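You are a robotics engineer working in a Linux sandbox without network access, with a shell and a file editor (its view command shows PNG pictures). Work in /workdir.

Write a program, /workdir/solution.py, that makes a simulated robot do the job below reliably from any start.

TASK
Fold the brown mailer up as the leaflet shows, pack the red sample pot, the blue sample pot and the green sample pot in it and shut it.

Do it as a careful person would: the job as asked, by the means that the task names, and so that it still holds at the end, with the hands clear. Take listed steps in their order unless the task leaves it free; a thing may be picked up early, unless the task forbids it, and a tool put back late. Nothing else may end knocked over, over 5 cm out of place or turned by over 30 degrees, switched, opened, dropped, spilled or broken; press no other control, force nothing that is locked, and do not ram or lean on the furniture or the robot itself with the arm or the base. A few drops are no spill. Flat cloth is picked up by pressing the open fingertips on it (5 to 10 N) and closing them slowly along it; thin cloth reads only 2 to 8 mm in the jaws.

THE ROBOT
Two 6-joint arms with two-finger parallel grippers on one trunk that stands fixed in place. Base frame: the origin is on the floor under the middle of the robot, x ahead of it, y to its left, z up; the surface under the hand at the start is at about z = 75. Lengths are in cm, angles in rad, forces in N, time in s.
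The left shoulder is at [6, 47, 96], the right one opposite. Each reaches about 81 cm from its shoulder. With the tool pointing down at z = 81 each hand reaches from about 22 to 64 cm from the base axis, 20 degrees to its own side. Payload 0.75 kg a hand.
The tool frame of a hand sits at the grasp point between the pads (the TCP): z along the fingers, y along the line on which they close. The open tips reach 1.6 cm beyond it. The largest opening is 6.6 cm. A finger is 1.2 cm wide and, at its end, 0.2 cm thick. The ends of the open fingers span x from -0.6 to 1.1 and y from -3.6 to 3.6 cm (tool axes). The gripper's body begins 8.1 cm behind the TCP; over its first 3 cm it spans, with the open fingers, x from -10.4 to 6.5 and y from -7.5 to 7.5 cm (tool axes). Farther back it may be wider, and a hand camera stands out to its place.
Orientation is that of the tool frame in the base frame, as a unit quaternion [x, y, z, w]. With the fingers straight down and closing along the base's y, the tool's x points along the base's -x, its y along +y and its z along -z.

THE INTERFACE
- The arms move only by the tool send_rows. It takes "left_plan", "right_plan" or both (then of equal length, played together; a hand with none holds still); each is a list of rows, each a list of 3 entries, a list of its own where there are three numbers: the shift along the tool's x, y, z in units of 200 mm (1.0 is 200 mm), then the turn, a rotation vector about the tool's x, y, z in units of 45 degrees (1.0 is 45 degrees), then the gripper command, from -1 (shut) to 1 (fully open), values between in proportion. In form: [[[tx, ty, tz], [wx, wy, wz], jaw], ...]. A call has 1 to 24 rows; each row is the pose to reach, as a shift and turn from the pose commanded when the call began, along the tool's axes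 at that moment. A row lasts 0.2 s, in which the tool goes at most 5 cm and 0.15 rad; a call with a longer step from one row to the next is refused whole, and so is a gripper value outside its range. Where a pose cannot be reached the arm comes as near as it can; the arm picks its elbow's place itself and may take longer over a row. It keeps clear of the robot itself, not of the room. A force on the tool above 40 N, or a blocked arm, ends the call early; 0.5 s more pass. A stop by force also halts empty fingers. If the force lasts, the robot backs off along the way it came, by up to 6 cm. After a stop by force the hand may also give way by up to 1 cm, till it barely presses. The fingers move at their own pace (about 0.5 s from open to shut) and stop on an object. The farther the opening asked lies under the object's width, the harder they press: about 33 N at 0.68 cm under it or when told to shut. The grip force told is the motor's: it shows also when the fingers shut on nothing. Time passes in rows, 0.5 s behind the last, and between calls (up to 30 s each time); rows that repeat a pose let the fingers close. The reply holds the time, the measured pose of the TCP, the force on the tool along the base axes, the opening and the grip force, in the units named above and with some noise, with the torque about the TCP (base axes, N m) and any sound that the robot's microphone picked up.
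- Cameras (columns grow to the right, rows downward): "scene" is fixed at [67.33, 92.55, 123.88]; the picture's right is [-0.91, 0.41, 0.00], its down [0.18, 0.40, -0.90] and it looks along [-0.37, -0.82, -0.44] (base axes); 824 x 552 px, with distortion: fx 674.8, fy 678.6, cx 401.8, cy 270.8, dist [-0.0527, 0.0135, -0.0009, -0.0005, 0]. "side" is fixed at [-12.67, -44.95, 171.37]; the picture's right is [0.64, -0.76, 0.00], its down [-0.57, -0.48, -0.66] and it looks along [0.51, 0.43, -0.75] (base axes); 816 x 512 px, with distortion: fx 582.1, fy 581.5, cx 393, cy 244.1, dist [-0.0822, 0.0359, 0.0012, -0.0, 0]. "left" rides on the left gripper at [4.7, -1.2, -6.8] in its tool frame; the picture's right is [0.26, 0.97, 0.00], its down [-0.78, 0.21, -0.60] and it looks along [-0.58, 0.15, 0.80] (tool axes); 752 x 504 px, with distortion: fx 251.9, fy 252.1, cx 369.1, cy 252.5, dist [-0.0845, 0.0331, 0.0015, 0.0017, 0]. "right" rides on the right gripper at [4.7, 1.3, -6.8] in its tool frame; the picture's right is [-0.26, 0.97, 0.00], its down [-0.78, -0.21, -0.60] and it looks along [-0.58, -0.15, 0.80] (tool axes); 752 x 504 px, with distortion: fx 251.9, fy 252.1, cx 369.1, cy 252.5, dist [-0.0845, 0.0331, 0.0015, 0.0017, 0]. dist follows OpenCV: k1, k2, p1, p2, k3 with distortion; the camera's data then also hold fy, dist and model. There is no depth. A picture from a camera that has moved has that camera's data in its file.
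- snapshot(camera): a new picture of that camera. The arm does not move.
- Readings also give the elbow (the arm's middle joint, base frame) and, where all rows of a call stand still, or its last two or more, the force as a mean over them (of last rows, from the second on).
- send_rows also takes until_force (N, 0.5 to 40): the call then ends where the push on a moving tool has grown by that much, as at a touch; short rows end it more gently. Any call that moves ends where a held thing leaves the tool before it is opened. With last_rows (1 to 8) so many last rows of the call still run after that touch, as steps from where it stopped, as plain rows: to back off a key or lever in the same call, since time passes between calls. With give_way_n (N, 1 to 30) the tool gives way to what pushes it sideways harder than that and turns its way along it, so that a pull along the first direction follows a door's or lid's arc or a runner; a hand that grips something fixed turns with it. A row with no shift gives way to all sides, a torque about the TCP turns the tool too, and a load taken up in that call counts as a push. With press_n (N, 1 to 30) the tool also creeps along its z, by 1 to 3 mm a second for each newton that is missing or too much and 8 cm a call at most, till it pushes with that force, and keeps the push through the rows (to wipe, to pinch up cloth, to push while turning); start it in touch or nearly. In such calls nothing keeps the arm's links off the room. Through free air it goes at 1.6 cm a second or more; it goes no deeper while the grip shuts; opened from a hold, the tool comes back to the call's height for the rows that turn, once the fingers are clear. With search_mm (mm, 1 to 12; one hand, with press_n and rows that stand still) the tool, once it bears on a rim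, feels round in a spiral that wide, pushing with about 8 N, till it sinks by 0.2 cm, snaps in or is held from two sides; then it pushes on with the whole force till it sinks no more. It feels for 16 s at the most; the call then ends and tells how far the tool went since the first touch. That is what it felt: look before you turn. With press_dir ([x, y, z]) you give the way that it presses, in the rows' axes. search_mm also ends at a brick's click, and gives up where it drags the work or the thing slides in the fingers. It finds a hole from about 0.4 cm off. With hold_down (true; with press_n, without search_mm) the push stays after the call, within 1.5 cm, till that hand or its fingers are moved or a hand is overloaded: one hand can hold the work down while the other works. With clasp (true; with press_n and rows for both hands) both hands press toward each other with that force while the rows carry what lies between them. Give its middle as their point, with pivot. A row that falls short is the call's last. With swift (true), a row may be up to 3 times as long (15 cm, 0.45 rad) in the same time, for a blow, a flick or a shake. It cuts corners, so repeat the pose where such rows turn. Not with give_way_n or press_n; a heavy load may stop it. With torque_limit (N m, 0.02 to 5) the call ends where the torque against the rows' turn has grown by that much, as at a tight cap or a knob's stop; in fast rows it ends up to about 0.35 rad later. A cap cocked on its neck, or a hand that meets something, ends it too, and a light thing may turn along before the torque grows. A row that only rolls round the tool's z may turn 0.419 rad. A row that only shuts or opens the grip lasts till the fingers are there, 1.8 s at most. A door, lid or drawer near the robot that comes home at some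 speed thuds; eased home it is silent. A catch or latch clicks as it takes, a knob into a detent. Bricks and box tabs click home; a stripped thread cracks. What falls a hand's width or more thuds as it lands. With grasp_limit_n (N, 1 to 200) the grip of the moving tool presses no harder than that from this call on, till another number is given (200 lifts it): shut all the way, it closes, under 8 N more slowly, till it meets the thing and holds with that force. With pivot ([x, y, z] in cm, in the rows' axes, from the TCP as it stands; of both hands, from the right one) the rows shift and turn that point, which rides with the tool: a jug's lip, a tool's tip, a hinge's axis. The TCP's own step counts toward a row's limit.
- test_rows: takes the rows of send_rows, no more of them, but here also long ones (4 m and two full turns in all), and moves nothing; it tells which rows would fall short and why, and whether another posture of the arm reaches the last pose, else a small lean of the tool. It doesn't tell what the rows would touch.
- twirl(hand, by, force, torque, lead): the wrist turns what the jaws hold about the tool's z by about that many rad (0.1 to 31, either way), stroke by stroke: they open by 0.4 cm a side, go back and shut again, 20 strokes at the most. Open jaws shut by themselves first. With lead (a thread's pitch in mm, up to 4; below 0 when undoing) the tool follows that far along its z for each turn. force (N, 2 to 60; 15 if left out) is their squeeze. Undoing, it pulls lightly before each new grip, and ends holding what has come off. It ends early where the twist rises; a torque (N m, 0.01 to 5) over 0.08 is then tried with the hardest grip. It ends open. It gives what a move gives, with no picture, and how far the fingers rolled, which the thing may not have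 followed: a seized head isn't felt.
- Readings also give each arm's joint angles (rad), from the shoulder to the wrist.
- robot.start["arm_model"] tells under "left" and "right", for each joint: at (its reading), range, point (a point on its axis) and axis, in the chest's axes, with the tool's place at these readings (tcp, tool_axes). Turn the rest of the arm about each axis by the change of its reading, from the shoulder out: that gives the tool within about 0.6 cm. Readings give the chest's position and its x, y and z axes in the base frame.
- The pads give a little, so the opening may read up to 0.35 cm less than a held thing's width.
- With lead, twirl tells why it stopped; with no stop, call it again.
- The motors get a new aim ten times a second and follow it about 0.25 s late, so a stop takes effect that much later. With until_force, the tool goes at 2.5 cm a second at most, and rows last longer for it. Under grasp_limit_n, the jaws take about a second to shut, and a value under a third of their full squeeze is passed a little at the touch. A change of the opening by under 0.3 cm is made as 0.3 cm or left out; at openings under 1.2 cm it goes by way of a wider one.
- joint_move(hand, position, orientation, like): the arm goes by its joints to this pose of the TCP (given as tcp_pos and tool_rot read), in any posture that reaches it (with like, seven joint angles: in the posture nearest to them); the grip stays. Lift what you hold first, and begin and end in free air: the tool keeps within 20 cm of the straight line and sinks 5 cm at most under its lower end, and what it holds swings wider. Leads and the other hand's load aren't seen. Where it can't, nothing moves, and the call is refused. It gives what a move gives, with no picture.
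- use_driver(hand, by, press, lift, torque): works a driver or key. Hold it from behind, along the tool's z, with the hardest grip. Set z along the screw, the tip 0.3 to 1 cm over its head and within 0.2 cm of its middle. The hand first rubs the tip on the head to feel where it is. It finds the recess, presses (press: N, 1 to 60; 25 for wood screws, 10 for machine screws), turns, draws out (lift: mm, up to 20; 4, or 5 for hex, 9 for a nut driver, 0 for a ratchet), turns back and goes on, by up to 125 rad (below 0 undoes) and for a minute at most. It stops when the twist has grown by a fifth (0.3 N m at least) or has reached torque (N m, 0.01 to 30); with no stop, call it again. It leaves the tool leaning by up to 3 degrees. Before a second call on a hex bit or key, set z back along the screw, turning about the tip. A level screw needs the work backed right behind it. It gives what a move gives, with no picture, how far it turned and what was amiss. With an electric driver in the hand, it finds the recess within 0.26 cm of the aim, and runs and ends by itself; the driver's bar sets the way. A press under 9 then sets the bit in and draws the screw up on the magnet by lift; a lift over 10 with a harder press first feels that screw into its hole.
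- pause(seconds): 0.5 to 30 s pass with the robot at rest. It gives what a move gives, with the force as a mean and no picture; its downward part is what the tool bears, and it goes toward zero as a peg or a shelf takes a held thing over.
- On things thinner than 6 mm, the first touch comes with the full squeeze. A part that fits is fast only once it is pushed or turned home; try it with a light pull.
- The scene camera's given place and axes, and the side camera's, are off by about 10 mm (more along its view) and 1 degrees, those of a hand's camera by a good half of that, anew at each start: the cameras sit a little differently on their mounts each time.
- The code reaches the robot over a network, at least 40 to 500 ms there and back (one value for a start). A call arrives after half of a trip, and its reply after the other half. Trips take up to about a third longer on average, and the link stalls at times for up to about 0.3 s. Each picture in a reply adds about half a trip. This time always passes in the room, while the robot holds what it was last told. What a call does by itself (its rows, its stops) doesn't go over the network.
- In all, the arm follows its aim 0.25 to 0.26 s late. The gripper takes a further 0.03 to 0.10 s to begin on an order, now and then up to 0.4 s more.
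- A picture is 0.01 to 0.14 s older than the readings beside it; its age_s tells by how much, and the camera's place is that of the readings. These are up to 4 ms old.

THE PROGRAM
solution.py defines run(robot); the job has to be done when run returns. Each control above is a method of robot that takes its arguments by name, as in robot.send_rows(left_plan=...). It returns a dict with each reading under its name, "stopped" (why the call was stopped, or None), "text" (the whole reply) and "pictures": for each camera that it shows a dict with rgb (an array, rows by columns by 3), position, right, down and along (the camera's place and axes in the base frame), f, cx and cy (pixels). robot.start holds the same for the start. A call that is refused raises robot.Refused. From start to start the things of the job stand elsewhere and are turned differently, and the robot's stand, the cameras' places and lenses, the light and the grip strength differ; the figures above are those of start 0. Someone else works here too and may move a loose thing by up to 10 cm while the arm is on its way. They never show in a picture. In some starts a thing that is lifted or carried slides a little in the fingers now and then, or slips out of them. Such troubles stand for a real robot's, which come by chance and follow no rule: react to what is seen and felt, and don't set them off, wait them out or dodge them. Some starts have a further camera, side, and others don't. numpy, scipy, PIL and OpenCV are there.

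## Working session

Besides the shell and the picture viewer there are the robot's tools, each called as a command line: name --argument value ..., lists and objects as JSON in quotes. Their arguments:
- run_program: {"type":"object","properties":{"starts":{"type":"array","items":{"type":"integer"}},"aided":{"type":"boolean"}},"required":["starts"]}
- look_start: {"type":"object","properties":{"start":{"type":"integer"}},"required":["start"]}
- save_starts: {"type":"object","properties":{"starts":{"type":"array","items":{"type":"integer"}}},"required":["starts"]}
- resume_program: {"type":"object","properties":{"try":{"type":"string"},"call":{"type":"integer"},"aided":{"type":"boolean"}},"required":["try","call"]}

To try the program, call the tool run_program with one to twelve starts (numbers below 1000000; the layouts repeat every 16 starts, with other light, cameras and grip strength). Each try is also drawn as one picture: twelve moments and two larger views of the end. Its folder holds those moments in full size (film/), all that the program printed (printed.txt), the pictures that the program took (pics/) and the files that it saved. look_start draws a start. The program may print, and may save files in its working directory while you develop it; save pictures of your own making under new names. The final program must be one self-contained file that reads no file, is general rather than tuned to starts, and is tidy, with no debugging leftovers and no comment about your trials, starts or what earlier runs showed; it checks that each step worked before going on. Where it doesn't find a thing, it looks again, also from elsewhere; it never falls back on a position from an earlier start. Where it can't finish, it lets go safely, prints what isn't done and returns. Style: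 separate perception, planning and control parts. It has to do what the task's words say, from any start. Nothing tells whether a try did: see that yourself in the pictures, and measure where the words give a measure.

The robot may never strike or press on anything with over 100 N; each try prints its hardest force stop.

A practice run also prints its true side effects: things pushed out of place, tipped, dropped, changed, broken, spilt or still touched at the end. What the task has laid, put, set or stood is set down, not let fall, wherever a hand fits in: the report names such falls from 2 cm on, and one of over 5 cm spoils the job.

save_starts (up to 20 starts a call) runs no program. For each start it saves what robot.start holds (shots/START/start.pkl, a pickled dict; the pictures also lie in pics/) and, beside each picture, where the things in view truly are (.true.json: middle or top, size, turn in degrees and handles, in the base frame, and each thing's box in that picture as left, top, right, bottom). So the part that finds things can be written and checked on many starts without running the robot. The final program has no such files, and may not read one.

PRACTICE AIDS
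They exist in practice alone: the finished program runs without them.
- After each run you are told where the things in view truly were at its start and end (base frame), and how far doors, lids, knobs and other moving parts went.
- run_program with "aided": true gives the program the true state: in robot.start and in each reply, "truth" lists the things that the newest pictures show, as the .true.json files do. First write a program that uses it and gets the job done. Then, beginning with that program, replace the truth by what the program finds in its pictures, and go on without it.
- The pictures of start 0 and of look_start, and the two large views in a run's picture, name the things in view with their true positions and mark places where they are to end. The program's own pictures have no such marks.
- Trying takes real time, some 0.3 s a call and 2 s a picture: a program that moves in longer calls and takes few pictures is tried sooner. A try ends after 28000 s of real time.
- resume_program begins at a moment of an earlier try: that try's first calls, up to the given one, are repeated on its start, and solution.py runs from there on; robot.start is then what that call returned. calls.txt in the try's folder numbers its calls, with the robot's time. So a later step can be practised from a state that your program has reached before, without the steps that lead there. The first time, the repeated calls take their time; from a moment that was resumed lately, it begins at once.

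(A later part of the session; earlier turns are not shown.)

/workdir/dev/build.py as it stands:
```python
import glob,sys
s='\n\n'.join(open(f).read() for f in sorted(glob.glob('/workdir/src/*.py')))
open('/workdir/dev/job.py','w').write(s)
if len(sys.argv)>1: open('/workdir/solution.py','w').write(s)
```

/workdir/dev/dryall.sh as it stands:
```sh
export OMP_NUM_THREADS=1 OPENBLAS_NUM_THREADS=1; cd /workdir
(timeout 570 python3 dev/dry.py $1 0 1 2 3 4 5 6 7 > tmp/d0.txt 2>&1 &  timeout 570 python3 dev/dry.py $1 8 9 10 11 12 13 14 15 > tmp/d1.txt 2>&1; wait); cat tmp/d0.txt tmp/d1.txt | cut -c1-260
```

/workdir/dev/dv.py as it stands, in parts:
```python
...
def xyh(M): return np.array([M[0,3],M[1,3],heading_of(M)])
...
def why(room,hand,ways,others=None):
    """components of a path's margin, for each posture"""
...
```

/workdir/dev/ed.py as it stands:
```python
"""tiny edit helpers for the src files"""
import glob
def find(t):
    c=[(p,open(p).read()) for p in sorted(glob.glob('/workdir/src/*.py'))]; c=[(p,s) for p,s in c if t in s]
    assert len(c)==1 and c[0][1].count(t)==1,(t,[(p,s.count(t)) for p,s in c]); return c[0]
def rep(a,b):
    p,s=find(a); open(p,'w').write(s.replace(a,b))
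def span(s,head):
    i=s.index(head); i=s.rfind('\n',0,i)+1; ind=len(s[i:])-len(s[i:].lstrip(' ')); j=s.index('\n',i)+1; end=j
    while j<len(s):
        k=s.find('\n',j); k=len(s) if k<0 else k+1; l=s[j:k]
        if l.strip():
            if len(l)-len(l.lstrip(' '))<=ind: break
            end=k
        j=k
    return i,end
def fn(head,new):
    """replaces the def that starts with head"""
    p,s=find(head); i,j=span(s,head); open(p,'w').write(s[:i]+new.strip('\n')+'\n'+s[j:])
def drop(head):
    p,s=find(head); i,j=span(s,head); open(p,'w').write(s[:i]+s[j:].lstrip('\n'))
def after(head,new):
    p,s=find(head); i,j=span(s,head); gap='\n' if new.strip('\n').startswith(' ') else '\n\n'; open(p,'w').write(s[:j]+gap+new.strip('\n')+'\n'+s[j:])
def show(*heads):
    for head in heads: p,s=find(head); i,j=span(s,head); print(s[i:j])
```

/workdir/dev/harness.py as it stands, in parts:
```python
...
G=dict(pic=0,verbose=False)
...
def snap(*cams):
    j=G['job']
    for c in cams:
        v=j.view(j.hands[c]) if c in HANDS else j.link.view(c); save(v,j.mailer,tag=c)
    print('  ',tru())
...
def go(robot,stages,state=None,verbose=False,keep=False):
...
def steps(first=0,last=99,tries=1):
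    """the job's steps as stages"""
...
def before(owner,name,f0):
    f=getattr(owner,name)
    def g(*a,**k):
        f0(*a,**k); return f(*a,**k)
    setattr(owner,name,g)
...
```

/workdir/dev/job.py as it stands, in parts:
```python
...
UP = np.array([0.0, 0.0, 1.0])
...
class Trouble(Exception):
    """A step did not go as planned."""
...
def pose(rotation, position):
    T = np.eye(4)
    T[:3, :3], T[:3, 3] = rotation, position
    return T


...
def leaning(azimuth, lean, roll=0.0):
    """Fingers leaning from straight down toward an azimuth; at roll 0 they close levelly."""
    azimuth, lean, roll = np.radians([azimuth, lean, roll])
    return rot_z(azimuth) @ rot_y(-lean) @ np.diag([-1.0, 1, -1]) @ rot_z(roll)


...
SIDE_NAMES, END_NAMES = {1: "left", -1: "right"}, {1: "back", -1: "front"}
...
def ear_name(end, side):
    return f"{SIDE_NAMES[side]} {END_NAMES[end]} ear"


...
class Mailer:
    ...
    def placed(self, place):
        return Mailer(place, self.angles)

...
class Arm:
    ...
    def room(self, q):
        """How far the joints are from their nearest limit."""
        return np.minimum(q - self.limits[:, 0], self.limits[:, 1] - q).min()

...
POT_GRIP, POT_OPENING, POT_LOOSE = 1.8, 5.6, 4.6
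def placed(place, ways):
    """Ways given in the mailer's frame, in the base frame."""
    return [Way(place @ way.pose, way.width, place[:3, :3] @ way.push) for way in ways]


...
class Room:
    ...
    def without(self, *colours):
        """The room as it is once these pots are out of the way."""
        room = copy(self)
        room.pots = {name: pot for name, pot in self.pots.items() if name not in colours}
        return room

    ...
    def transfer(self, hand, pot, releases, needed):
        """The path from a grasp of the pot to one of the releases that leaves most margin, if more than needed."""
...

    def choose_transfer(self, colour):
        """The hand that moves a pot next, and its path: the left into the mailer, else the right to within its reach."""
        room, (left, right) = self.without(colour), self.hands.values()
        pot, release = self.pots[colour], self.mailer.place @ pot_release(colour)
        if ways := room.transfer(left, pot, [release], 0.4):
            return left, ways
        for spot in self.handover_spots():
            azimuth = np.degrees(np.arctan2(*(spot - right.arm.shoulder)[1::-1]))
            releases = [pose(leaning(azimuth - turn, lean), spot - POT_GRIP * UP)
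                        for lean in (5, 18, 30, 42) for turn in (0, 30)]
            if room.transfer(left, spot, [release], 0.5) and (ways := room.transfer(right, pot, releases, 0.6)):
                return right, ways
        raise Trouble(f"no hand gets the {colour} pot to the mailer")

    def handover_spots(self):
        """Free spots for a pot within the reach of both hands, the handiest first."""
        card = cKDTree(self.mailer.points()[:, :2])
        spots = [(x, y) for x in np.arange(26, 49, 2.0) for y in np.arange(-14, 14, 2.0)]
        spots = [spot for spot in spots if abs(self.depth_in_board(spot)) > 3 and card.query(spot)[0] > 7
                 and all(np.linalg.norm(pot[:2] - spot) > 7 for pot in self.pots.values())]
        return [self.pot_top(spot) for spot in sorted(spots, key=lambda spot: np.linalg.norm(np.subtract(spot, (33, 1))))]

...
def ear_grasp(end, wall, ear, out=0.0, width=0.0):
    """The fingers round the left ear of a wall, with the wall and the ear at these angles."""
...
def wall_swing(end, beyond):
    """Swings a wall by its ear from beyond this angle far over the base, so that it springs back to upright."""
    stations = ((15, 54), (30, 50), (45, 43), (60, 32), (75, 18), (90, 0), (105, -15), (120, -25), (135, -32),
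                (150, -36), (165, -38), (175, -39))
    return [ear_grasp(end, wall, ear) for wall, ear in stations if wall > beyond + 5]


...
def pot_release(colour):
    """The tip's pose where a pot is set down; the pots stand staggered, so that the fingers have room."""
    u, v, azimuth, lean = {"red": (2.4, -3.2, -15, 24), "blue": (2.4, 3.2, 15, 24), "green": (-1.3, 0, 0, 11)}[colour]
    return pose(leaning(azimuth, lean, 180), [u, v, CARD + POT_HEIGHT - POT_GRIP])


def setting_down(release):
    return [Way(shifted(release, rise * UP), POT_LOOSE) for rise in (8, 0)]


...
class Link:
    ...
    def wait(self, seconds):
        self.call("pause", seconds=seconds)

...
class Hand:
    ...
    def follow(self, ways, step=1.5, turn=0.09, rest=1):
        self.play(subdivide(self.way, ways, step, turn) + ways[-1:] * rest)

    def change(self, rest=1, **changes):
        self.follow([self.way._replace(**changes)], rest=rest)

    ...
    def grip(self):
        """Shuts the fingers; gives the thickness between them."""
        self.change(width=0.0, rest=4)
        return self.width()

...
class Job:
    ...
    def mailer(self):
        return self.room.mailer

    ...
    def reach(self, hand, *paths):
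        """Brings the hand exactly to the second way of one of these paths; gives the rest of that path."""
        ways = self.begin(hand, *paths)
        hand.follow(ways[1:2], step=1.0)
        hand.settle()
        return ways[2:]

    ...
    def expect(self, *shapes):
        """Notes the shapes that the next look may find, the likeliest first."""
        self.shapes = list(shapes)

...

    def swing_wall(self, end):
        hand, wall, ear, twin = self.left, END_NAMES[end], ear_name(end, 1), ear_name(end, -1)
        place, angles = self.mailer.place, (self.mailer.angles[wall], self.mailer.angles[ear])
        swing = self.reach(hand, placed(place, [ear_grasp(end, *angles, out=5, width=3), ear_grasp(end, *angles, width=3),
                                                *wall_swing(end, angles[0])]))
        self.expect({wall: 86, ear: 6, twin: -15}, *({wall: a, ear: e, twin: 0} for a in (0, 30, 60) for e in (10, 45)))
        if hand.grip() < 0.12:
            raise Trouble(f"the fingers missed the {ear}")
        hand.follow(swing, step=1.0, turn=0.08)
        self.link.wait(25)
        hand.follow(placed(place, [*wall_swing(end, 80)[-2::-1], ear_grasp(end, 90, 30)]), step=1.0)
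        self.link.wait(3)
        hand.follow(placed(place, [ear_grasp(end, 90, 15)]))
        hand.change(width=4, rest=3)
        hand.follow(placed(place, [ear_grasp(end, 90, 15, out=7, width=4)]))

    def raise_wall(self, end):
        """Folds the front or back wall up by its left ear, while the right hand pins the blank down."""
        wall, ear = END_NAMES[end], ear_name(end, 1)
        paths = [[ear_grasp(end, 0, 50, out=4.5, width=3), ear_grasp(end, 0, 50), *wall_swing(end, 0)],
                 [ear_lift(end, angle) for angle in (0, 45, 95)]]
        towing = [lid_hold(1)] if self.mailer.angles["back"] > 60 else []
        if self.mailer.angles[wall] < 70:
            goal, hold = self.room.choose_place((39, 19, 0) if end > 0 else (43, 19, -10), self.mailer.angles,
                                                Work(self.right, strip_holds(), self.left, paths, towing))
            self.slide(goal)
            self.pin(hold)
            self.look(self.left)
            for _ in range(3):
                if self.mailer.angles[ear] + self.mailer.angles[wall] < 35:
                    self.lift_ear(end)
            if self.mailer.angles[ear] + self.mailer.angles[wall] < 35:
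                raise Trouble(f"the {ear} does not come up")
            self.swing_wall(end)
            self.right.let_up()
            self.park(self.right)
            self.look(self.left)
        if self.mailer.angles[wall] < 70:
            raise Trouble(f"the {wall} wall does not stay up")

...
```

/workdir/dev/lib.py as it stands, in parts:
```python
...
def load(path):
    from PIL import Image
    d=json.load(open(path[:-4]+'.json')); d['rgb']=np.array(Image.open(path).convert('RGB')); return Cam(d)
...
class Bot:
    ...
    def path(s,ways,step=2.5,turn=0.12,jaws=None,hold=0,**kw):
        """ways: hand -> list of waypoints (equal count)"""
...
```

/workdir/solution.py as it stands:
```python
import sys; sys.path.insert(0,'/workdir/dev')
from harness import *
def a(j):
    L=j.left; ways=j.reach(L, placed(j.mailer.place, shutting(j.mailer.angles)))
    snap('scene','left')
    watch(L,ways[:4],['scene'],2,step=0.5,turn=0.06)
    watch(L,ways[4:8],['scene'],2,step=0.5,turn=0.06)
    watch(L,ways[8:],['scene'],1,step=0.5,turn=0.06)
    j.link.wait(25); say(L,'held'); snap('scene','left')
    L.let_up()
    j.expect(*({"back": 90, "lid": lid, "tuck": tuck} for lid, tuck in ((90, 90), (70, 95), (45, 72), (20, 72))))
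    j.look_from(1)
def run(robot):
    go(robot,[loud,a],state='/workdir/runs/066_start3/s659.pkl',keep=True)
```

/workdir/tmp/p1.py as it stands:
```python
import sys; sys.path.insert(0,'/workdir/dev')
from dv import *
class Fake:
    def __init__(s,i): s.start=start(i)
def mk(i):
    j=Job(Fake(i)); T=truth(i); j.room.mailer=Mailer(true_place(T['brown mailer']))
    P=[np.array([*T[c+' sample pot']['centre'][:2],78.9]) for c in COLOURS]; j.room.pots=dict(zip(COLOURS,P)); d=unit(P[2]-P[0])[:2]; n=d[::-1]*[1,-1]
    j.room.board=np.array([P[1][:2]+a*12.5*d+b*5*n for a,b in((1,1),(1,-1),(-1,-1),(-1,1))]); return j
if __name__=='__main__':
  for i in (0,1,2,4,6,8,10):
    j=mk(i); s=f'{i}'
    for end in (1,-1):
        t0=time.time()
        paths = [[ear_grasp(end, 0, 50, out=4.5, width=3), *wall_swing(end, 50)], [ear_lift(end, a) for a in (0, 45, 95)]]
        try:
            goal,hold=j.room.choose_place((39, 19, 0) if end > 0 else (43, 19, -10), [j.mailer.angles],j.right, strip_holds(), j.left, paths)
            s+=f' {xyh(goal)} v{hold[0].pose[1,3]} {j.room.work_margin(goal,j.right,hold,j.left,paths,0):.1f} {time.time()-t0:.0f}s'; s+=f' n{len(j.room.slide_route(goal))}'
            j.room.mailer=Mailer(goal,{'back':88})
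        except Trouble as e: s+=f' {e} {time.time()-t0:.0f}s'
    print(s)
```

```bash
cd /workdir && cat > tmp/p7.py <<'E'
import sys; sys.path.insert(0,'/workdir/tmp')
from p1 import *
j=pickle.load(open('/workdir/tmp/dry1.pkl','rb'))
print(j.room.pots,xyh(j.mailer.place))
for c in COLOURS: why(j.room.without(*COLOURS),j.left,placed(j.mailer.place,setting_down(pot_release(c))))
R=j.room.without('blue'); rel=j.mailer.place@pot_release('blue')
for s in j.room.handover_spots()[:6]: print(s,R.transfer(j.left,s,[rel],-1) is not None,R.transfer(j.left,s,[rel],0.5) is not None)
why(R,j.left,setting_down(rel))
E
python3 tmp/p7.py;  python3 - <<'E'
import sys; sys.path.insert(0,'dev')
from ed import *
show('def wall_swing','def ear_grasp')
E
```

```text
{'blue': array([ 35. , -18.4,  78.9]), 'green': array([ 33.2, -11.1,  78.9]), 'red': array([37.63, 11.26, 78.7 ])} [34.67 13.95 10.84]
   left [ 1.   0.4  1.8 -0.5  0.8 -1.9] lim/sing/fixed/far/other [ 9.8  3.6  3.9 27.3 99. ] 
   left [ 1.   0.4  1.8  2.7 -0.8  1.2] lim/sing/fixed/far/other [ 5.4  3.6  3.9 27.3 99. ] 
   left [ 1.   0.4  1.9 -0.5  0.9 -1.4] lim/sing/fixed/far/other [10.3  4.9  3.7 28.1 99. ] 
   left [ 1.   0.4  1.9  2.6 -0.9  1.7] lim/sing/fixed/far/other [ 5.8  4.9  3.7 28.1 99. ] 
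   left [ 1.   0.3  1.8 -0.2  0.9 -1.8] lim/sing/fixed/far/other [10.5  4.6  4.6 29.1 99. ] 
   left [ 1.   0.3  1.8  2.9 -0.9  1.3] lim/sing/fixed/far/other [ 1.4  4.6  4.6 29.1 99. ] 
[28.  -4.  78.4] True False
[26.  -2.  78.4] True False
[26.  -4.  78.4] True False
[42.  -6.  78.4] True False
[42.  -8.  78.4] True False
[44.  -6.  78.4] True False
   left [ 1.   0.4  1.9 -0.5  0.9 -1.4] lim/sing/fixed/far/other [10.3  4.9  1.  28.1 99. ] 
   left [ 1.   0.4  1.9  2.6 -0.9  1.7] lim/sing/fixed/far/other [ 5.8  4.9  1.  28.1 99. ] 
def wall_swing(end, beyond):
    """Swings a wall by its ear from beyond this angle far over the base, so that it springs back to upright."""
    stations = ((15, 54), (30, 50), (45, 43), (60, 32), (75, 18), (90, 0), (105, -15), (120, -25), (135, -32),
                (150, -36), (165, -38), (175, -39))
    return [ear_grasp(end, wall, ear) for wall, ear in stations if wall > beyond + 5]

def ear_grasp(end, wall, ear, out=0.0, width=0.0):
    """The fingers round the left ear of a wall, with the wall and the ear at these angles."""
    (c, s), (ce, se), (cs, ss) = cos_sin(wall), cos_sin(ear), cos_sin(30)
    up_wall, off_wall = np.array([end * c, 0, s]), np.array([-end * s, 0, c])
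    along_ear = ce * np.array([0, 1.0, 0]) + se * off_wall
    z, x = -cs * along_ear - ss * up_wall, ss * along_ear - cs * up_wall
    tip = np.array([HALF_DEPTH * end, HALF_WIDTH, CARD / 2]) + 2.3 * up_wall + (1.9 + out) * along_ear
    return Way(pose(np.c_[x, np.cross(z, x), z], tip), width)
```

```bash
cd /workdir && cat > tmp/e1.py <<'E'
import sys; sys.path.insert(0,'/workdir/dev')
from ed import *
fn('def choose_transfer(self','''
    def choose_transfer(self, colour):
        """The hand that moves a pot next, and its path: the left into the mailer, else the right to within its reach."""
        room, (left, right) = self.without(colour), self.hands.values()
        pot, release = self.pots[colour], self.mailer.place @ pot_release(colour)
        for needed in (0.6, 0.1):
            if ways := room.transfer(left, pot, [release], needed - 0.25):
                return left, ways
            for spot in self.handover_spots():
                azimuth = np.degrees(np.arctan2(*(spot - right.arm.shoulder)[1::-1]))
                releases = [pose(leaning(azimuth - turn, lean), spot - POT_GRIP * UP)
                            for lean in (5, 18, 30, 42) for turn in (0, 30)]
                if room.transfer(left, spot, [release], needed) and (ways := room.transfer(right, pot, releases, needed)):
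                    return right, ways
        raise Trouble(f"no hand gets the {colour} pot to the mailer")
''')
rep('card.query(spot)[0] > 7','card.query(spot)[0] > 5.5')
after('def wall_swing','''
def wall_return(end):
    """Brings the wall back upright and leaves its ear a little raised."""
    return [*wall_swing(end, 80)[-2::-1], ear_grasp(end, 90, 30), ear_grasp(end, 90, 15),
            ear_grasp(end, 90, 15, out=7, width=4)]
''')
fn('def swing_wall(self','''
    def swing_wall(self, end):
        hand, wall, ear, twin = self.left, END_NAMES[end], ear_name(end, 1), ear_name(end, -1)
        place, angles = self.mailer.place, (self.mailer.angles[wall], self.mailer.angles[ear])
        swing, back = (placed(place, ways) for ways in (wall_swing(end, angles[0]), wall_return(end)))
        self.reach(hand, [*placed(place, [ear_grasp(end, *angles, out=out, width=3) for out in (5, 0)]), *swing, *back])
        self.expect({wall: 86, ear: 6, twin: -15}, *({wall: a, ear: e, twin: 0} for a in (0, 30, 60) for e in (10, 45)))
        if hand.grip() < 0.12:
            raise Trouble(f"the fingers missed the {ear}")
        hand.follow(swing, step=1.0, turn=0.08)
        self.link.wait(25)
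        hand.follow(back[:-2], step=1.0)
        self.link.wait(3)
        hand.follow(back[-2:-1])
        hand.change(width=4, rest=3)
        hand.follow(back[-1:])
''')
rep('''[[ear_grasp(end, 0, 50, out=4.5, width=3), ear_grasp(end, 0, 50), *wall_swing(end, 0)],''','''[[ear_grasp(end, 0, 50, out=4.5, width=3), ear_grasp(end, 0, 50), *wall_swing(end, 0), *wall_return(end)],''')
E
python3 tmp/e1.py; python3 dev/build.py; bash dev/dryall.sh 2
```

```text
0 t=1168 cpu=48 ddt 
1 t=1178 cpu=23 dddt 
2 t=1113 cpu=19 dt 
3 t=1111 cpu=21 dt 
4 t=1219 cpu=19 dddddt 
5 t=1127 cpu=23 dt 
6 t=1082 cpu=18 dt 
7 t=1194 cpu=22 ddddt 
8 t=1169 cpu=45 ddddt 
9 t=1143 cpu=20 ddt 
10 t=1122 cpu=15 ddt 
11 t=1145 cpu=22 dt 
12 t=1144 cpu=19 t 
13 t=1154 cpu=23 dt 
14 t=1137 cpu=20 dt 
15 t=1164 cpu=23 dddt 
```

```bash
cd /workdir && bash dev/dryall.sh 3
```

```text
0 t=1186 cpu=50 ddt 
1 t=1187 cpu=22 dddt 
2 t=1103 cpu=23 dt 
3 t=1095 cpu=20 dt 
4 t=1194 cpu=20 ddddt 
5 t=1128 cpu=28 dt 
6 t=1107 cpu=21 dt 
7 t=1198 cpu=23 ddddt 
8 t=1161 cpu=48 ddddt 
9 t=1197 cpu=22 ddt 
10 t=1136 cpu=15 ddt 
11 t=1158 cpu=24 dt 
12 t=1126 cpu=22 t 
13 t=1168 cpu=24 dt 
14 t=1133 cpu=20 dt 
15 t=1149 cpu=25 ddt 
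```

```bash
cd /workdir && cat >> dev/harness.py <<'E'
def on_trouble(j):
    e=sys.exc_info()[1]; spy=G['spy']
    if e is None: return
    print(f'  !! [{spy.n}] t={spy.t:.0f}','>'.join(t.name for t in traceback.extract_tb(e.__traceback__)[1:]))
    j.link.robot=None; pickle.dump((j,spy.n,spy.truth),open(f't{spy.n}.pkl','wb')); j.link.robot=spy
    if j.mailer is not None: snap('scene')
    if spy.t>G.get('tmax',1e9): raise TimeoutError
before(job.Job,'clear_hands',on_trouble)
def limit(t):
    def tmax(j): G['tmax']=t
    return tmax
E
cat > solution.py <<'E'
import sys; sys.path.insert(0,'/workdir/dev')
from harness import *
def run(robot):
    go(robot,[limit(1400)]+steps(0,14,3),keep=True)
E
```

```text
(no output)
```

run_program --starts '[32,33,34,36,37,38,39,40,42,43,45,46]' --aided true

```text
start 32: the program ran to its end; ended at 609 s after 291 calls; force stops 0; side effects: none; picture: runs/068_start32/film.png
truly, at the start (base frame, cm): brown mailer middle [29.0, 29.6, 75.1], turned -120.0 degrees; red sample pot middle [24.1, -0.9, 77.2], turned -91.0 degrees; brown mailer inside top [29.3, 29.4, 75.3], turned -120.0 degrees; blue sample pot middle [31.6, -1.0, 77.2], turned -91.0 degrees; green sample pot middle [39.1, -1.2, 77.2], turned -91.0 degrees; sample board middle [31.6, -1.0, 75.2], turned -91.0 degrees; brown mailer right lid wing middle [39.3, 11.4, 75.1], turned to 0.0 degrees (shut 90.0, open 0.0); brown mailer right back ear middle [30.9, 15.0, 75.1], turned to 0.0 degrees (shut 90.0, open 0.0); old toothbrush middle [43.0, -21.0, 75.8], turned -86.0 degrees; brown mailer right inner wall middle [19.3, 12.7, 75.1], turned to 0.0 degrees (shut 90.0, open 0.0); brown mailer left outer wall middle [35.2, 40.4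, 75.1], turned to -0.0 degrees (shut 90.0, open 0.0); brown mailer left wall top middle [36.9, 43.4, 75.1], turned to 0.0 degrees (shut 90.0, open 0.0); brown mailer right wall top middle [21.0, 15.7, 75.1], turned to 0.0 degrees (shut 90.0, open 0.0); brown mailer left inner wall middle [38.6, 46.4, 75.1], turned to 0.0 degrees (shut 90.0, open 0.0); brown mailer left back ear middle [42.5, 35.2, 75.1], turned to 0.0 degrees (shut 90.0, open 0.0); brown mailer lid middle [44.5, 20.6, 75.1], turned to -0.0 degrees (shut 90.0, open 0.0)
truly, at the end (base frame, cm): brown mailer middle [33.6, 22.2, 76.2], turned -91.0 degrees; red sample pot middle [24.1, -0.9, 77.2], turned -91.0 degrees; brown mailer inside top [34.0, 22.2, 76.4], turned -91.0 degrees; blue sample pot middle [31.6, -1.1, 77.2], turned -91.0 degrees; green sample pot middle [39.1, -1.2, 77.2], turned -92.0 degrees; spray bottle trigger middle [43.1, -35.7, 97.5], turned to -0.0 degrees (shut 0.0, open 20.0); brown mailer left lid wing middle [42.5, 33.6, 87.1], turned to 1.3 degrees (shut 90.0, open 0.0); brown mailer left front ear middle [28.1, 34.1, 78.3], turned to 5.2 degrees (shut 90.0, open 0.0); brown mailer left inner wall middle [33.9, 41.6, 75.2], turned to 1.1 degrees (shut 90.0, open 0.0); brown mailer left wall top middle [33.8, 38.1, 75.2], turned to 1.2 degrees (shut 90.0, open 0.0); brown mailer tuck flap middle [44.4, 23.7, 96.1], turned to 0.0 degrees (shut 90.0, open 0.0); brown mailer left back ear middle [40.1, 33.9, 78.2], turned to 5.3 degrees (shut 90.0, open 0.0); brown mailer left outer wall middle [33.8, 34.7, 75.3], turned to 2.5 degrees (shut 90.0, open 0.0); brown mailer lid middle [42.4, 23.1, 87.9], turned to -0.3 degrees (shut 90.0, open 0.0); old toothbrush middle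 [43.0, -21.0, 75.8], turned -86.0 degrees; spray bottle middle [46.5, -37.0, 88.5], turned -20.0 degrees
truly, parts that move: brown mailer right lid wing turns from 90 (shut) to 0 (open) degrees: 0 at the start, 0 to 0.7 on the way, 0.7 at the end; brown mailer right back ear turns from 90 (shut) to 0 (open) degrees: 0 at the start, -34.3 to 84.2 on the way, 33.8 at the end; brown mailer right inner wall turns from 90 (shut) to 0 (open) degrees: 0 at the start, -0.6 to 4.8 on the way, 2 at the end; brown mailer left outer wall turns from 90 (shut) to 0 (open) degrees: -0 at the start, -0.1 to 3 on the way, 2.5 at the end; brown mailer left wall top turns from 90 (shut) to 0 (open) degrees: 0 at the start, 0 to 5.6 on the way, 1.2 at the end; brown mailer right wall top turns from 90 (shut) to 0 (open) degrees: 0 at the start, -0.8 to 2.8 on the way, 2.1 at the end; brown mailer left inner wall turns from 90 (shut) to 0 (open) degrees: 0 at the start, -0.2 to 1.1 on the way, 1.1 at the end; brown mailer left back ear turns from 90 (shut) to 0 (open) degrees: 0 at the start, -30.1 to 101.9 on the way, 5.3 at the end

start 33: the program ran to its end; ended at 1011 s after 497 calls; force stops 0; side effects: none; picture: runs/068_start33/film.png
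truly, at the start (base frame, cm): brown mailer middle [33.2, 17.3, 75.1], turned -108.0 degrees; red sample pot middle [36.7, -25.7, 77.2], turned 13.0 degrees; brown mailer inside top [33.5, 17.2, 75.3], turned -108.0 degrees; blue sample pot middle [35.0, -18.4, 77.2], turned 13.0 degrees; green sample pot middle [33.2, -11.1, 77.2], turned 13.0 degrees; sample board middle [35.0, -18.4, 75.2], turned 13.0 degrees; brown mailer front wall middle [24.6, 20.1, 75.1], turned to 0.0 degrees (shut 90.0, open 0.0); brown mailer back wall middle [41.8, 14.4, 75.1], turned to -0.0 degrees (shut 90.0, open 0.0); brown mailer right outer wall middle [29.2, 5.4, 75.1], turned to -0.0 degrees (shut 90.0, open 0.0); brown mailer right front ear middle [21.0, 9.1, 75.1], turned to -0.0 degrees (shut 90.0, open 0.0); brown mailer right back ear middle [38.0, 3.4, 75.1], turned to 0.0 degrees (shut 90.0, open 0.0); brown mailer right wall top middle [28.1, 2.1, 75.1], turned to 0.0 degrees (shut 90.0, open 0.0); brown mailer left outer wall middle [37.1, 29.1, 75.1], turned to -0.0 degrees (shut 90.0, open 0.0); brown mailer right inner wall middle [27.1, -1.1, 75.1], turned to 0.0 degrees (shut 90.0, open 0.0); brown mailer left front ear middle [28.3, 31.1, 75.1], turned to -0.0 degrees (shut 90.0, open 0.0); brown mailer left back ear middle [45.3, 25.5, 75.1], turned to 0.0 degrees (shut 90.0, open 0.0)
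truly, at the end (base frame, cm): brown mailer middle [35.2, 14.2, 75.1], turned -72.0 degrees; red sample pot middle [36.7, -25.7, 77.2], turned 13.0 degrees; brown mailer inside top [35.6, 14.3, 75.3], turned -72.0 degrees; blue sample pot middle [35.0, -18.4, 77.2], turned 13.0 degrees; green sample pot middle [33.2, -11.1, 77.2], turned 13.0 degrees; brown mailer left lid wing middle [39.1, 26.5, 87.2], turned to 0.8 degrees (shut 90.0, open 0.0); sample board middle [35.0, -18.4, 75.2], turned 13.0 degrees; brown mailer left inner wall middle [29.3, 32.7, 75.3], turned to 0.9 degrees (shut 90.0, open 0.0); brown mailer left wall top middle [30.3, 29.4, 75.2], turned to 0.9 degrees (shut 90.0, open 0.0); brown mailer right inner wall middle [39.0, 2.3, 83.7], turned to -1.1 degrees (shut 90.0, open 0.0); brown mailer left back ear middle [37.5, 27.1, 78.2], turned to 4.8 degrees (shut 90.0, open 0.0); brown mailer left front ear middle [26.2, 23.5, 78.2], turned to 5.1 degrees (shut 90.0, open 0.0); brown mailer left outer wall middle [31.4, 26.1, 75.2], turned to 0.5 degrees (shut 90.0, open 0.0); brown mailer right wall top middle [39.2, 1.6, 80.4], turned to 51.8 degrees (shut 90.0, open 0.0); spray bottle trigger middle [48.0, -45.8, 97.5], turned to -0.0 degrees (shut 0.0, open 20.0); brown mailer tuck flap middle [43.5, 16.9, 95.5], turned to -0.0 degrees (shut 90.0, open 0.0)
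truly, parts that move: brown mailer front wall turns from 90 (shut) to 0 (open) degrees: 0 at the start, 0 to 148.5 on the way, 89.1 at the end; brown mailer back wall turns from 90 (shut) to 0 (open) degrees: -0 at the start, -0.1 to 148.2 on the way, 82 at the end; brown mailer right outer wall turns from 90 (shut) to 0 (open) degrees: -0 at the start, -6 to 91 on the way, 50.9 at the end; brown mailer right front ear turns from 90 (shut) to 0 (open) degrees: -0 at the start, -29 to 161.2 on the way, 94.1 at the end; brown mailer right back ear turns from 90 (shut) to 0 (open) degrees: 0 at the start, -29 to 158.4 on the way, 93.2 at the end; brown mailer right wall top turns from 90 (shut) to 0 (open) degrees: 0 at the start, -0.8 to 90.4 on the way, 51.8 at the end; brown mailer left outer wall turns from 90 (shut) to 0 (open) degrees: -0 at the start, -0.1 to 2.9 on the way, 0.5 at the end; brown mailer right inner wall turns from 90 (shut) to 0 (open) degrees: 0 at the start, -66.3 to 16.7 on the way, -1.1 at the end

start 34: the program ran to its end; ended at 510 s after 287 calls; force stops 0; side effects: none; picture: runs/068_start34/film.png
truly, at the start (base frame, cm): brown mailer middle [34.0, 26.7, 75.1], turned -91.0 degrees; red sample pot middle [35.1, -16.3, 77.2], turned -5.0 degrees; brown mailer inside top [34.4, 26.7, 75.3], turned -91.0 degrees; blue sample pot middle [35.7, -8.8, 77.2], turned -5.0 degrees; green sample pot middle [36.3, -1.3, 77.2], turned -5.0 degrees; brown mailer left back ear middle [43.1, 38.2, 75.1], turned to 0.0 degrees (shut 90.0, open 0.0); brown mailer left outer wall middle [34.2, 39.2, 75.1], turned to -0.0 degrees (shut 90.0, open 0.0); brown mailer back wall middle [43.1, 26.6, 75.1], turned to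 -0.0 degrees (shut 90.0, open 0.0); brown mailer left wall top middle [34.2, 42.7, 75.1], turned to 0.0 degrees (shut 90.0, open 0.0); brown mailer left lid wing middle [52.2, 37.0, 75.1], turned to 0.0 degrees (shut 90.0, open 0.0); brown mailer left inner wall middle [34.3, 46.1, 75.1], turned to 0.0 degrees (shut 90.0, open 0.0); brown mailer lid middle [52.0, 26.4, 75.1], turned to -0.0 degrees (shut 90.0, open 0.0); sample board middle [35.7, -8.8, 75.2], turned -5.0 degrees; brown mailer left front ear middle [25.2, 38.4, 75.1], turned to -0.0 degrees (shut 90.0, open 0.0); brown mailer right inner wall middle [33.8, 7.3, 75.1], turned to 0.0 degrees (shut 90.0, open 0.0); brown mailer front wall middle [25.0, 26.8, 75.1], turned to 0.0 degrees (shut 90.0, open 0.0)
truly, at the end (base frame, cm): brown mailer middle [33.7, 18.9, 76.5], turned -91.0 degrees; red sample pot middle [35.1, -16.3, 77.2], turned -5.0 degrees; brown mailer inside top [34.1, 18.9, 76.7], turned -91.0 degrees; blue sample pot middle [35.7, -8.8, 77.2], turned -5.0 degrees; green sample pot middle [36.5, -1.6, 77.2], turned -5.0 degrees; brown mailer left lid wing middle [42.2, 30.5, 87.2], turned to 1.1 degrees (shut 90.0, open 0.0); spray bottle trigger middle [48.0, -35.8, 97.5], turned to -0.0 degrees (shut 0.0, open 20.0); brown mailer left front ear middle [28.1, 30.9, 78.3], turned to 5.0 degrees (shut 90.0, open 0.0); brown mailer left inner wall middle [33.9, 38.3, 75.2], turned to 1.6 degrees (shut 90.0, open 0.0); brown mailer left wall top middle [33.9, 34.9, 75.2], turned to 1.8 degrees (shut 90.0, open 0.0); brown mailer left outer wall middle [33.8, 31.4, 75.4], turned to 2.5 degrees (shut 90.0, open 0.0); brown mailer left back ear middle [40.2, 30.7, 78.3], turned to 4.5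 degrees (shut 90.0, open 0.0); brown mailer tuck flap middle [43.9, 20.9, 96.5], turned to 0.0 degrees (shut 90.0, open 0.0); sample board middle [35.7, -8.8, 75.2], turned -5.0 degrees; brown mailer right inner wall middle [33.4, -0.3, 79.2], turned to 1.4 degrees (shut 90.0, open 0.0); brown mailer lid middle [42.1, 20.0, 88.2], turned to 0.4 degrees (shut 90.0, open 0.0)
truly, parts that move: brown mailer left back ear turns from 90 (shut) to 0 (open) degrees: 0 at the start, -31.2 to 102.1 on the way, 4.5 at the end; brown mailer left outer wall turns from 90 (shut) to 0 (open) degrees: -0 at the start, -0 to 3.1 on the way, 2.5 at the end; brown mailer back wall turns from 90 (shut) to 0 (open) degrees: -0 at the start, -0.1 to 149.4 on the way, 77.8 at the end; brown mailer left wall top turns from 90 (shut) to 0 (open) degrees: 0 at the start, 0 to 5.5 on the way, 1.8 at the end; brown mailer left lid wing turns from 90 (shut) to 0 (open) degrees: 0 at the start, 0 to 1.2 on the way, 1.1 at the end; brown mailer left inner wall turns from 90 (shut) to 0 (open) degrees: 0 at the start, 0 to 4.8 on the way, 1.6 at the end; brown mailer lid turns from 90 (shut) to 0 (open) degrees: -0 at the start, -0.4 to 1.1 on the way, 0.4 at the end; brown mailer left front ear turns from 90 (shut) to 0 (open) degrees: -0 at the start, -27.8 to 100.1 on the way, 5 at the end

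start 36: the program ran to its end; ended at 333 s after 229 calls; force stops 2, the hardest at 40 N; side effects: dropping top3 was pushed out of place; picture: runs/068_start36/film.png
truly, at the start (base frame, cm): brown mailer middle [30.0, 18.4, 75.1], turned -25.0 degrees; red sample pot middle [44.7, -11.2, 77.2], turned -45.0 degrees; brown mailer inside top [30.1, 18.7, 75.3], turned -25.0 degrees; blue sample pot middle [50.0, -5.8, 77.2], turned -45.0 degrees; green sample pot middle [55.2, -0.5, 77.2], turned -45.0 degrees; brown mailer back wall middle [33.8, 26.6, 75.1], turned to -0.0 degrees (shut 90.0, open 0.0); brown mailer right back ear middle [44.3, 21.5, 75.1], turned to 0.0 degrees (shut 90.0, open 0.0); blue cold water paddle middle [49.6, 49.3, 95.0], turned to -0.0 degrees (shut 0.0, open 20.0); brown mailer right outer wall middle [41.3, 13.0, 75.1], turned to -0.0 degrees (shut 90.0, open 0.0); brown mailer lid middle [37.6, 34.6, 75.1], turned to -0.0 degrees (shut 90.0, open 0.0); brown mailer right front ear middle [36.7, 5.3, 75.1], turned to -0.0 degrees (shut 90.0, open 0.0); brown mailer right wall top middle [44.4, 11.5, 75.1], turned to 0.0 degrees (shut 90.0, open 0.0); brown mailer right lid wing middle [47.2, 30.2, 75.1], turned to 0.0 degrees (shut 90.0, open 0.0); brown mailer front wall middle [26.1, 10.2, 75.1], turned to 0.0 degrees (shut 90.0, open 0.0); brown mailer left back ear middle [23.3, 31.4, 75.1], turned to 0.0 degrees (shut 90.0, open 0.0); brown mailer left outer wall middle [18.7, 23.7, 75.1], turned to -0.0 degrees (shut 90.0, open 0.0)
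truly, at the end (base frame, cm): brown mailer middle [38.4, 21.1, 75.2], turned -88.0 degrees; red sample pot middle [44.7, -11.2, 77.2], turned -45.0 degrees; brown mailer inside top [38.8, 21.1, 75.3], turned -88.0 degrees; blue sample pot middle [50.0, -5.8, 77.2], turned -45.0 degrees; green sample pot middle [55.2, -0.5, 77.2], turned -45.0 degrees; red hot water paddle middle [42.7, 56.6, 95.0], turned to -0.0 degrees (shut 0.0, open 20.0); blue cold water paddle middle [49.6, 49.0, 95.0], turned to -0.0 degrees (shut 0.0, open 20.0); brown mailer left inner wall middle [37.8, 40.5, 75.2], turned to 0.4 degrees (shut 90.0, open 0.0); brown mailer left front ear middle [29.1, 32.4, 75.2], turned to 0.1 degrees (shut 90.0, open 0.0); brown mailer left wall top middle [37.9, 37.1, 75.2], turned to -0.5 degrees (shut 90.0, open 0.0); brown mailer left outer wall middle [38.0, 33.6, 75.2], turned to 0.0 degrees (shut 90.0, open 0.0); drip tray grille middle [48.1, 55.1, 77.8], turned -48.0 degrees; drip tray middle [48.1, 55.1, 76.8], turned -48.0 degrees; brown mailer left back ear middle [47.0, 31.7, 77.4], turned to 59.8 degrees (shut 90.0, open 0.0); water dispenser middle [56.1, 62.4, 94.2], turned -48.0 degrees; brown mailer front wall middle [29.4, 20.8, 75.2], turned to 0.2 degrees (shut 90.0, open 0.0)
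truly, parts that move: brown mailer back wall turns from 90 (shut) to 0 (open) degrees: -0 at the start, -0.1 to 0.1 on the way, -0 at the end; brown mailer right back ear turns from 90 (shut) to 0 (open) degrees: 0 at the start, 0 to 0.2 on the way, 0.1 at the end; blue cold water paddle turns from 0 (shut) to 20 (open) degrees: -0 at the start, -0 to -0 on the way, -0 at the end; brown mailer right outer wall turns from 90 (shut) to 0 (open) degrees: -0 at the start, -0.1 to -0 on the way, 0 at the end; brown mailer lid turns from 90 (shut) to 0 (open) degrees: -0 at the start, -0 to 0.1 on the way, 0 at the end; brown mailer right front ear turns from 90 (shut) to 0 (open) degrees: -0 at the start, -0 to -0 on the way, 0 at the end; brown mailer right wall top turns from 90 (shut) to 0 (open) degrees: 0 at the start, -0.6 to 0.7 on the way, -0.5 at the end; brown mailer right lid wing turns from 90 (shut) to 0 (open) degrees: 0 at the start, 0 to 0.1 on the way, 0.1 at the end

start 37: the program ran to its end; ended at 720 s after 392 calls; force stops 2, the hardest at 40 N; side effects: none; picture: runs/068_start37/film.png
truly, at the start (base frame, cm): brown mailer middle [30.9, 19.9, 75.1], turned -92.0 degrees; red sample pot middle [28.1, -14.1, 77.2], turned -91.0 degrees; brown mailer inside top [31.3, 19.9, 75.3], turned -92.0 degrees; blue sample pot middle [35.6, -14.1, 77.2], turned -91.0 degrees; green sample pot middle [43.1, -14.2, 77.2], turned -91.0 degrees; brown mailer back wall middle [39.9, 19.6, 75.1], turned to -0.0 degrees (shut 90.0, open 0.0); brown mailer left back ear middle [40.2, 31.2, 75.1], turned to 0.0 degrees (shut 90.0, open 0.0); brown mailer left outer wall middle [31.3, 32.4, 75.1], turned to -0.0 degrees (shut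 90.0, open 0.0); brown mailer right inner wall middle [30.2, 0.5, 75.1], turned to 0.0 degrees (shut 90.0, open 0.0); brown mailer left wall top middle [31.4, 35.9, 75.1], turned to 0.0 degrees (shut 90.0, open 0.0); brown mailer front wall middle [21.9, 20.2, 75.1], turned to -0.0 degrees (shut 90.0, open 0.0); sample board middle [35.6, -14.1, 75.2], turned -91.0 degrees; brown mailer lid middle [48.8, 19.3, 75.1], turned to -0.0 degrees (shut 90.0, open 0.0); brown mailer left front ear middle [22.4, 31.8, 75.1], turned to -0.0 degrees (shut 90.0, open 0.0); brown mailer right wall top middle [30.3, 3.9, 75.1], turned to 0.0 degrees (shut 90.0, open 0.0); brown mailer right back ear middle [39.4, 8.0, 75.1], turned to 0.0 degrees (shut 90.0, open 0.0)
truly, at the end (base frame, cm): brown mailer middle [44.5, 17.6, 75.2], turned -99.0 degrees; red sample pot middle [28.1, -14.1, 77.2], turned -91.0 degrees; brown mailer inside top [44.9, 17.5, 75.3], turned -99.0 degrees; blue sample pot middle [35.6, -14.1, 77.2], turned -91.0 degrees; green sample pot middle [43.1, -14.2, 77.2], turned -91.0 degrees; sample board middle [35.6, -14.1, 75.2], turned -91.0 degrees; brown mailer left front ear middle [40.7, 30.0, 78.2], turned to 5.6 degrees (shut 90.0, open 0.0); spray bottle trigger middle [48.1, -45.7, 97.5], turned to -0.0 degrees (shut 0.0, open 20.0); brown mailer left inner wall middle [47.6, 36.8, 75.2], turned to -0.1 degrees (shut 90.0, open 0.0); brown mailer left wall top middle [47.0, 33.4, 75.2], turned to 0.2 degrees (shut 90.0, open 0.0); old toothbrush middle [48.0, -31.0, 75.8], turned -86.0 degrees; brown mailer left outer wall middle [46.5, 29.9, 75.2], turned to 0.0 degrees (shut 90.0, open 0.0); brown mailer right inner wall middle [41.4, -1.6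, 75.2], turned to 0.4 degrees (shut 90.0, open 0.0); brown mailer left lid wing middle [55.3, 26.5, 86.8], turned to 0.5 degrees (shut 90.0, open 0.0); brown mailer front wall middle [38.6, 18.5, 78.3], turned to 89.2 degrees (shut 90.0, open 0.0); brown mailer right front ear middle [36.1, 7.3, 78.2], turned to -15.9 degrees (shut 90.0, open 0.0)
truly, parts that move: brown mailer back wall turns from 90 (shut) to 0 (open) degrees: -0 at the start, -0.1 to 149.5 on the way, 73.9 at the end; brown mailer left back ear turns from 90 (shut) to 0 (open) degrees: 0 at the start, -30.4 to 102.9 on the way, 5.5 at the end; brown mailer left outer wall turns from 90 (shut) to 0 (open) degrees: -0 at the start, -0 to 2.8 on the way, 0 at the end; brown mailer right inner wall turns from 90 (shut) to 0 (open) degrees: 0 at the start, 0 to 4.5 on the way, 0.4 at the end; brown mailer left wall top turns from 90 (shut) to 0 (open) degrees: 0 at the start, -0.5 to 0.5 on the way, 0.2 at the end; brown mailer front wall turns from 90 (shut) to 0 (open) degrees: -0 at the start, -0 to 149.3 on the way, 89.2 at the end; brown mailer lid turns from 90 (shut) to 0 (open) degrees: -0 at the start, -0.1 to 1.3 on the way, -0.1 at the end; brown mailer left front ear turns from 90 (shut) to 0 (open) degrees: -0 at the start, -29 to 100.6 on the way, 5.6 at the end

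start 38: the program ran to its end; ended at 894 s after 437 calls; force stops 0; side effects: none; picture: runs/068_start38/film.png
truly, at the start (base frame, cm): brown mailer middle [42.1, 24.4, 75.1], turned -87.0 degrees; red sample pot middle [30.0, -5.5, 77.2], turned -96.0 degrees; brown mailer inside top [42.5, 24.5, 75.3], turned -87.0 degrees; blue sample pot middle [37.4, -6.3, 77.2], turned -96.0 degrees; green sample pot middle [44.9, -7.1, 77.2], turned -96.0 degrees; sample board middle [37.4, -6.3, 75.2], turned -96.0 degrees; brown mailer left front ear middle [32.5, 35.6, 75.1], turned to -0.0 degrees (shut 90.0, open 0.0); brown mailer left outer wall middle [41.4, 36.9, 75.1], turned to -0.0 degrees (shut 90.0, open 0.0); brown mailer front wall middle [33.1, 23.9, 75.1], turned to 0.0 degrees (shut 90.0, open 0.0); brown mailer left wall top middle [41.2, 40.4, 75.1], turned to 0.0 degrees (shut 90.0, open 0.0); brown mailer right inner wall middle [43.1, 5.0, 75.1], turned to 0.0 degrees (shut 90.0, open 0.0); brown mailer right front ear middle [33.8, 12.4, 75.1], turned to -0.0 degrees (shut 90.0, open 0.0); brown mailer left inner wall middle [41.0, 43.8, 75.1], turned to 0.0 degrees (shut 90.0, open 0.0); brown mailer left back ear middle [50.3, 36.5, 75.1], turned to 0.0 degrees (shut 90.0, open 0.0); brown mailer right wall top middle [42.9, 8.5, 75.1], turned to 0.0 degrees (shut 90.0, open 0.0); brown mailer back wall middle [51.1, 24.9, 75.1], turned to -0.0 degrees (shut 90.0, open 0.0)
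truly, at the end (base frame, cm): brown mailer middle [44.8, 22.8, 75.2], turned -100.0 degrees; red sample pot middle [30.0, -5.5, 77.2], turned -96.0 degrees; brown mailer inside top [45.2, 22.7, 75.3], turned -100.0 degrees; blue sample pot middle [37.4, -6.3, 77.2], turned -96.0 degrees; green sample pot middle [44.9, -7.1, 77.2], turned -96.0 degrees; brown mailer left front ear middle [41.3, 35.2, 78.2], turned to 5.6 degrees (shut 90.0, open 0.0); spray bottle trigger middle [48.0, -40.8, 97.5], turned to -0.0 degrees (shut 0.0, open 20.0); brown mailer left lid wing middle [53.1, 32.0, 87.2], turned to 0.6 degrees (shut 90.0, open 0.0); sample board middle [37.4, -6.3, 75.2], turned -96.0 degrees; brown mailer left inner wall middle [48.3, 41.9, 75.2], turned to 0.0 degrees (shut 90.0, open 0.0); brown mailer left wall top middle [47.7, 38.5, 75.2], turned to 0.1 degrees (shut 90.0, open 0.0); brown mailer front wall middle [39.0, 23.9, 78.3], turned to 89.3 degrees (shut 90.0, open 0.0); brown mailer left outer wall middle [47.0, 35.1, 75.2], turned to 0.0 degrees (shut 90.0, open 0.0); old toothbrush middle [48.0, -26.0, 75.8], turned -86.0 degrees; brown mailer tuck flap middle [51.6, 21.6, 95.7], turned to 0.0 degrees (shut 90.0, open 0.0); brown mailer left back ear middle [52.6, 33.2, 78.2], turned to 6.0 degrees (shut 90.0, open 0.0)
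truly, parts that move: brown mailer left front ear turns from 90 (shut) to 0 (open) degrees: -0 at the start, -29 to 101.8 on the way, 5.6 at the end; brown mailer left outer wall turns from 90 (shut) to 0 (open) degrees: -0 at the start, -0 to 3.1 on the way, 0 at the end; brown mailer front wall turns from 90 (shut) to 0 (open) degrees: 0 at the start, 0 to 91.4 on the way, 89.3 at the end; brown mailer left wall top turns from 90 (shut) to 0 (open) degrees: 0 at the start, 0 to 0.2 on the way, 0.1 at the end; brown mailer right inner wall turns from 90 (shut) to 0 (open) degrees: 0 at the start, -0.3 to 5 on the way, 0.3 at the end; brown mailer right front ear turns from 90 (shut) to 0 (open) degrees: -0 at the start, -33.2 to 1.1 on the way, -16.5 at the end; brown mailer left inner wall turns from 90 (shut) to 0 (open) degrees: 0 at the start, 0 to 0.1 on the way, 0 at the end; brown mailer left back ear turns from 90 (shut) to 0 (open) degrees: 0 at the start, -30.7 to 64.3 on the way, 6 at the end

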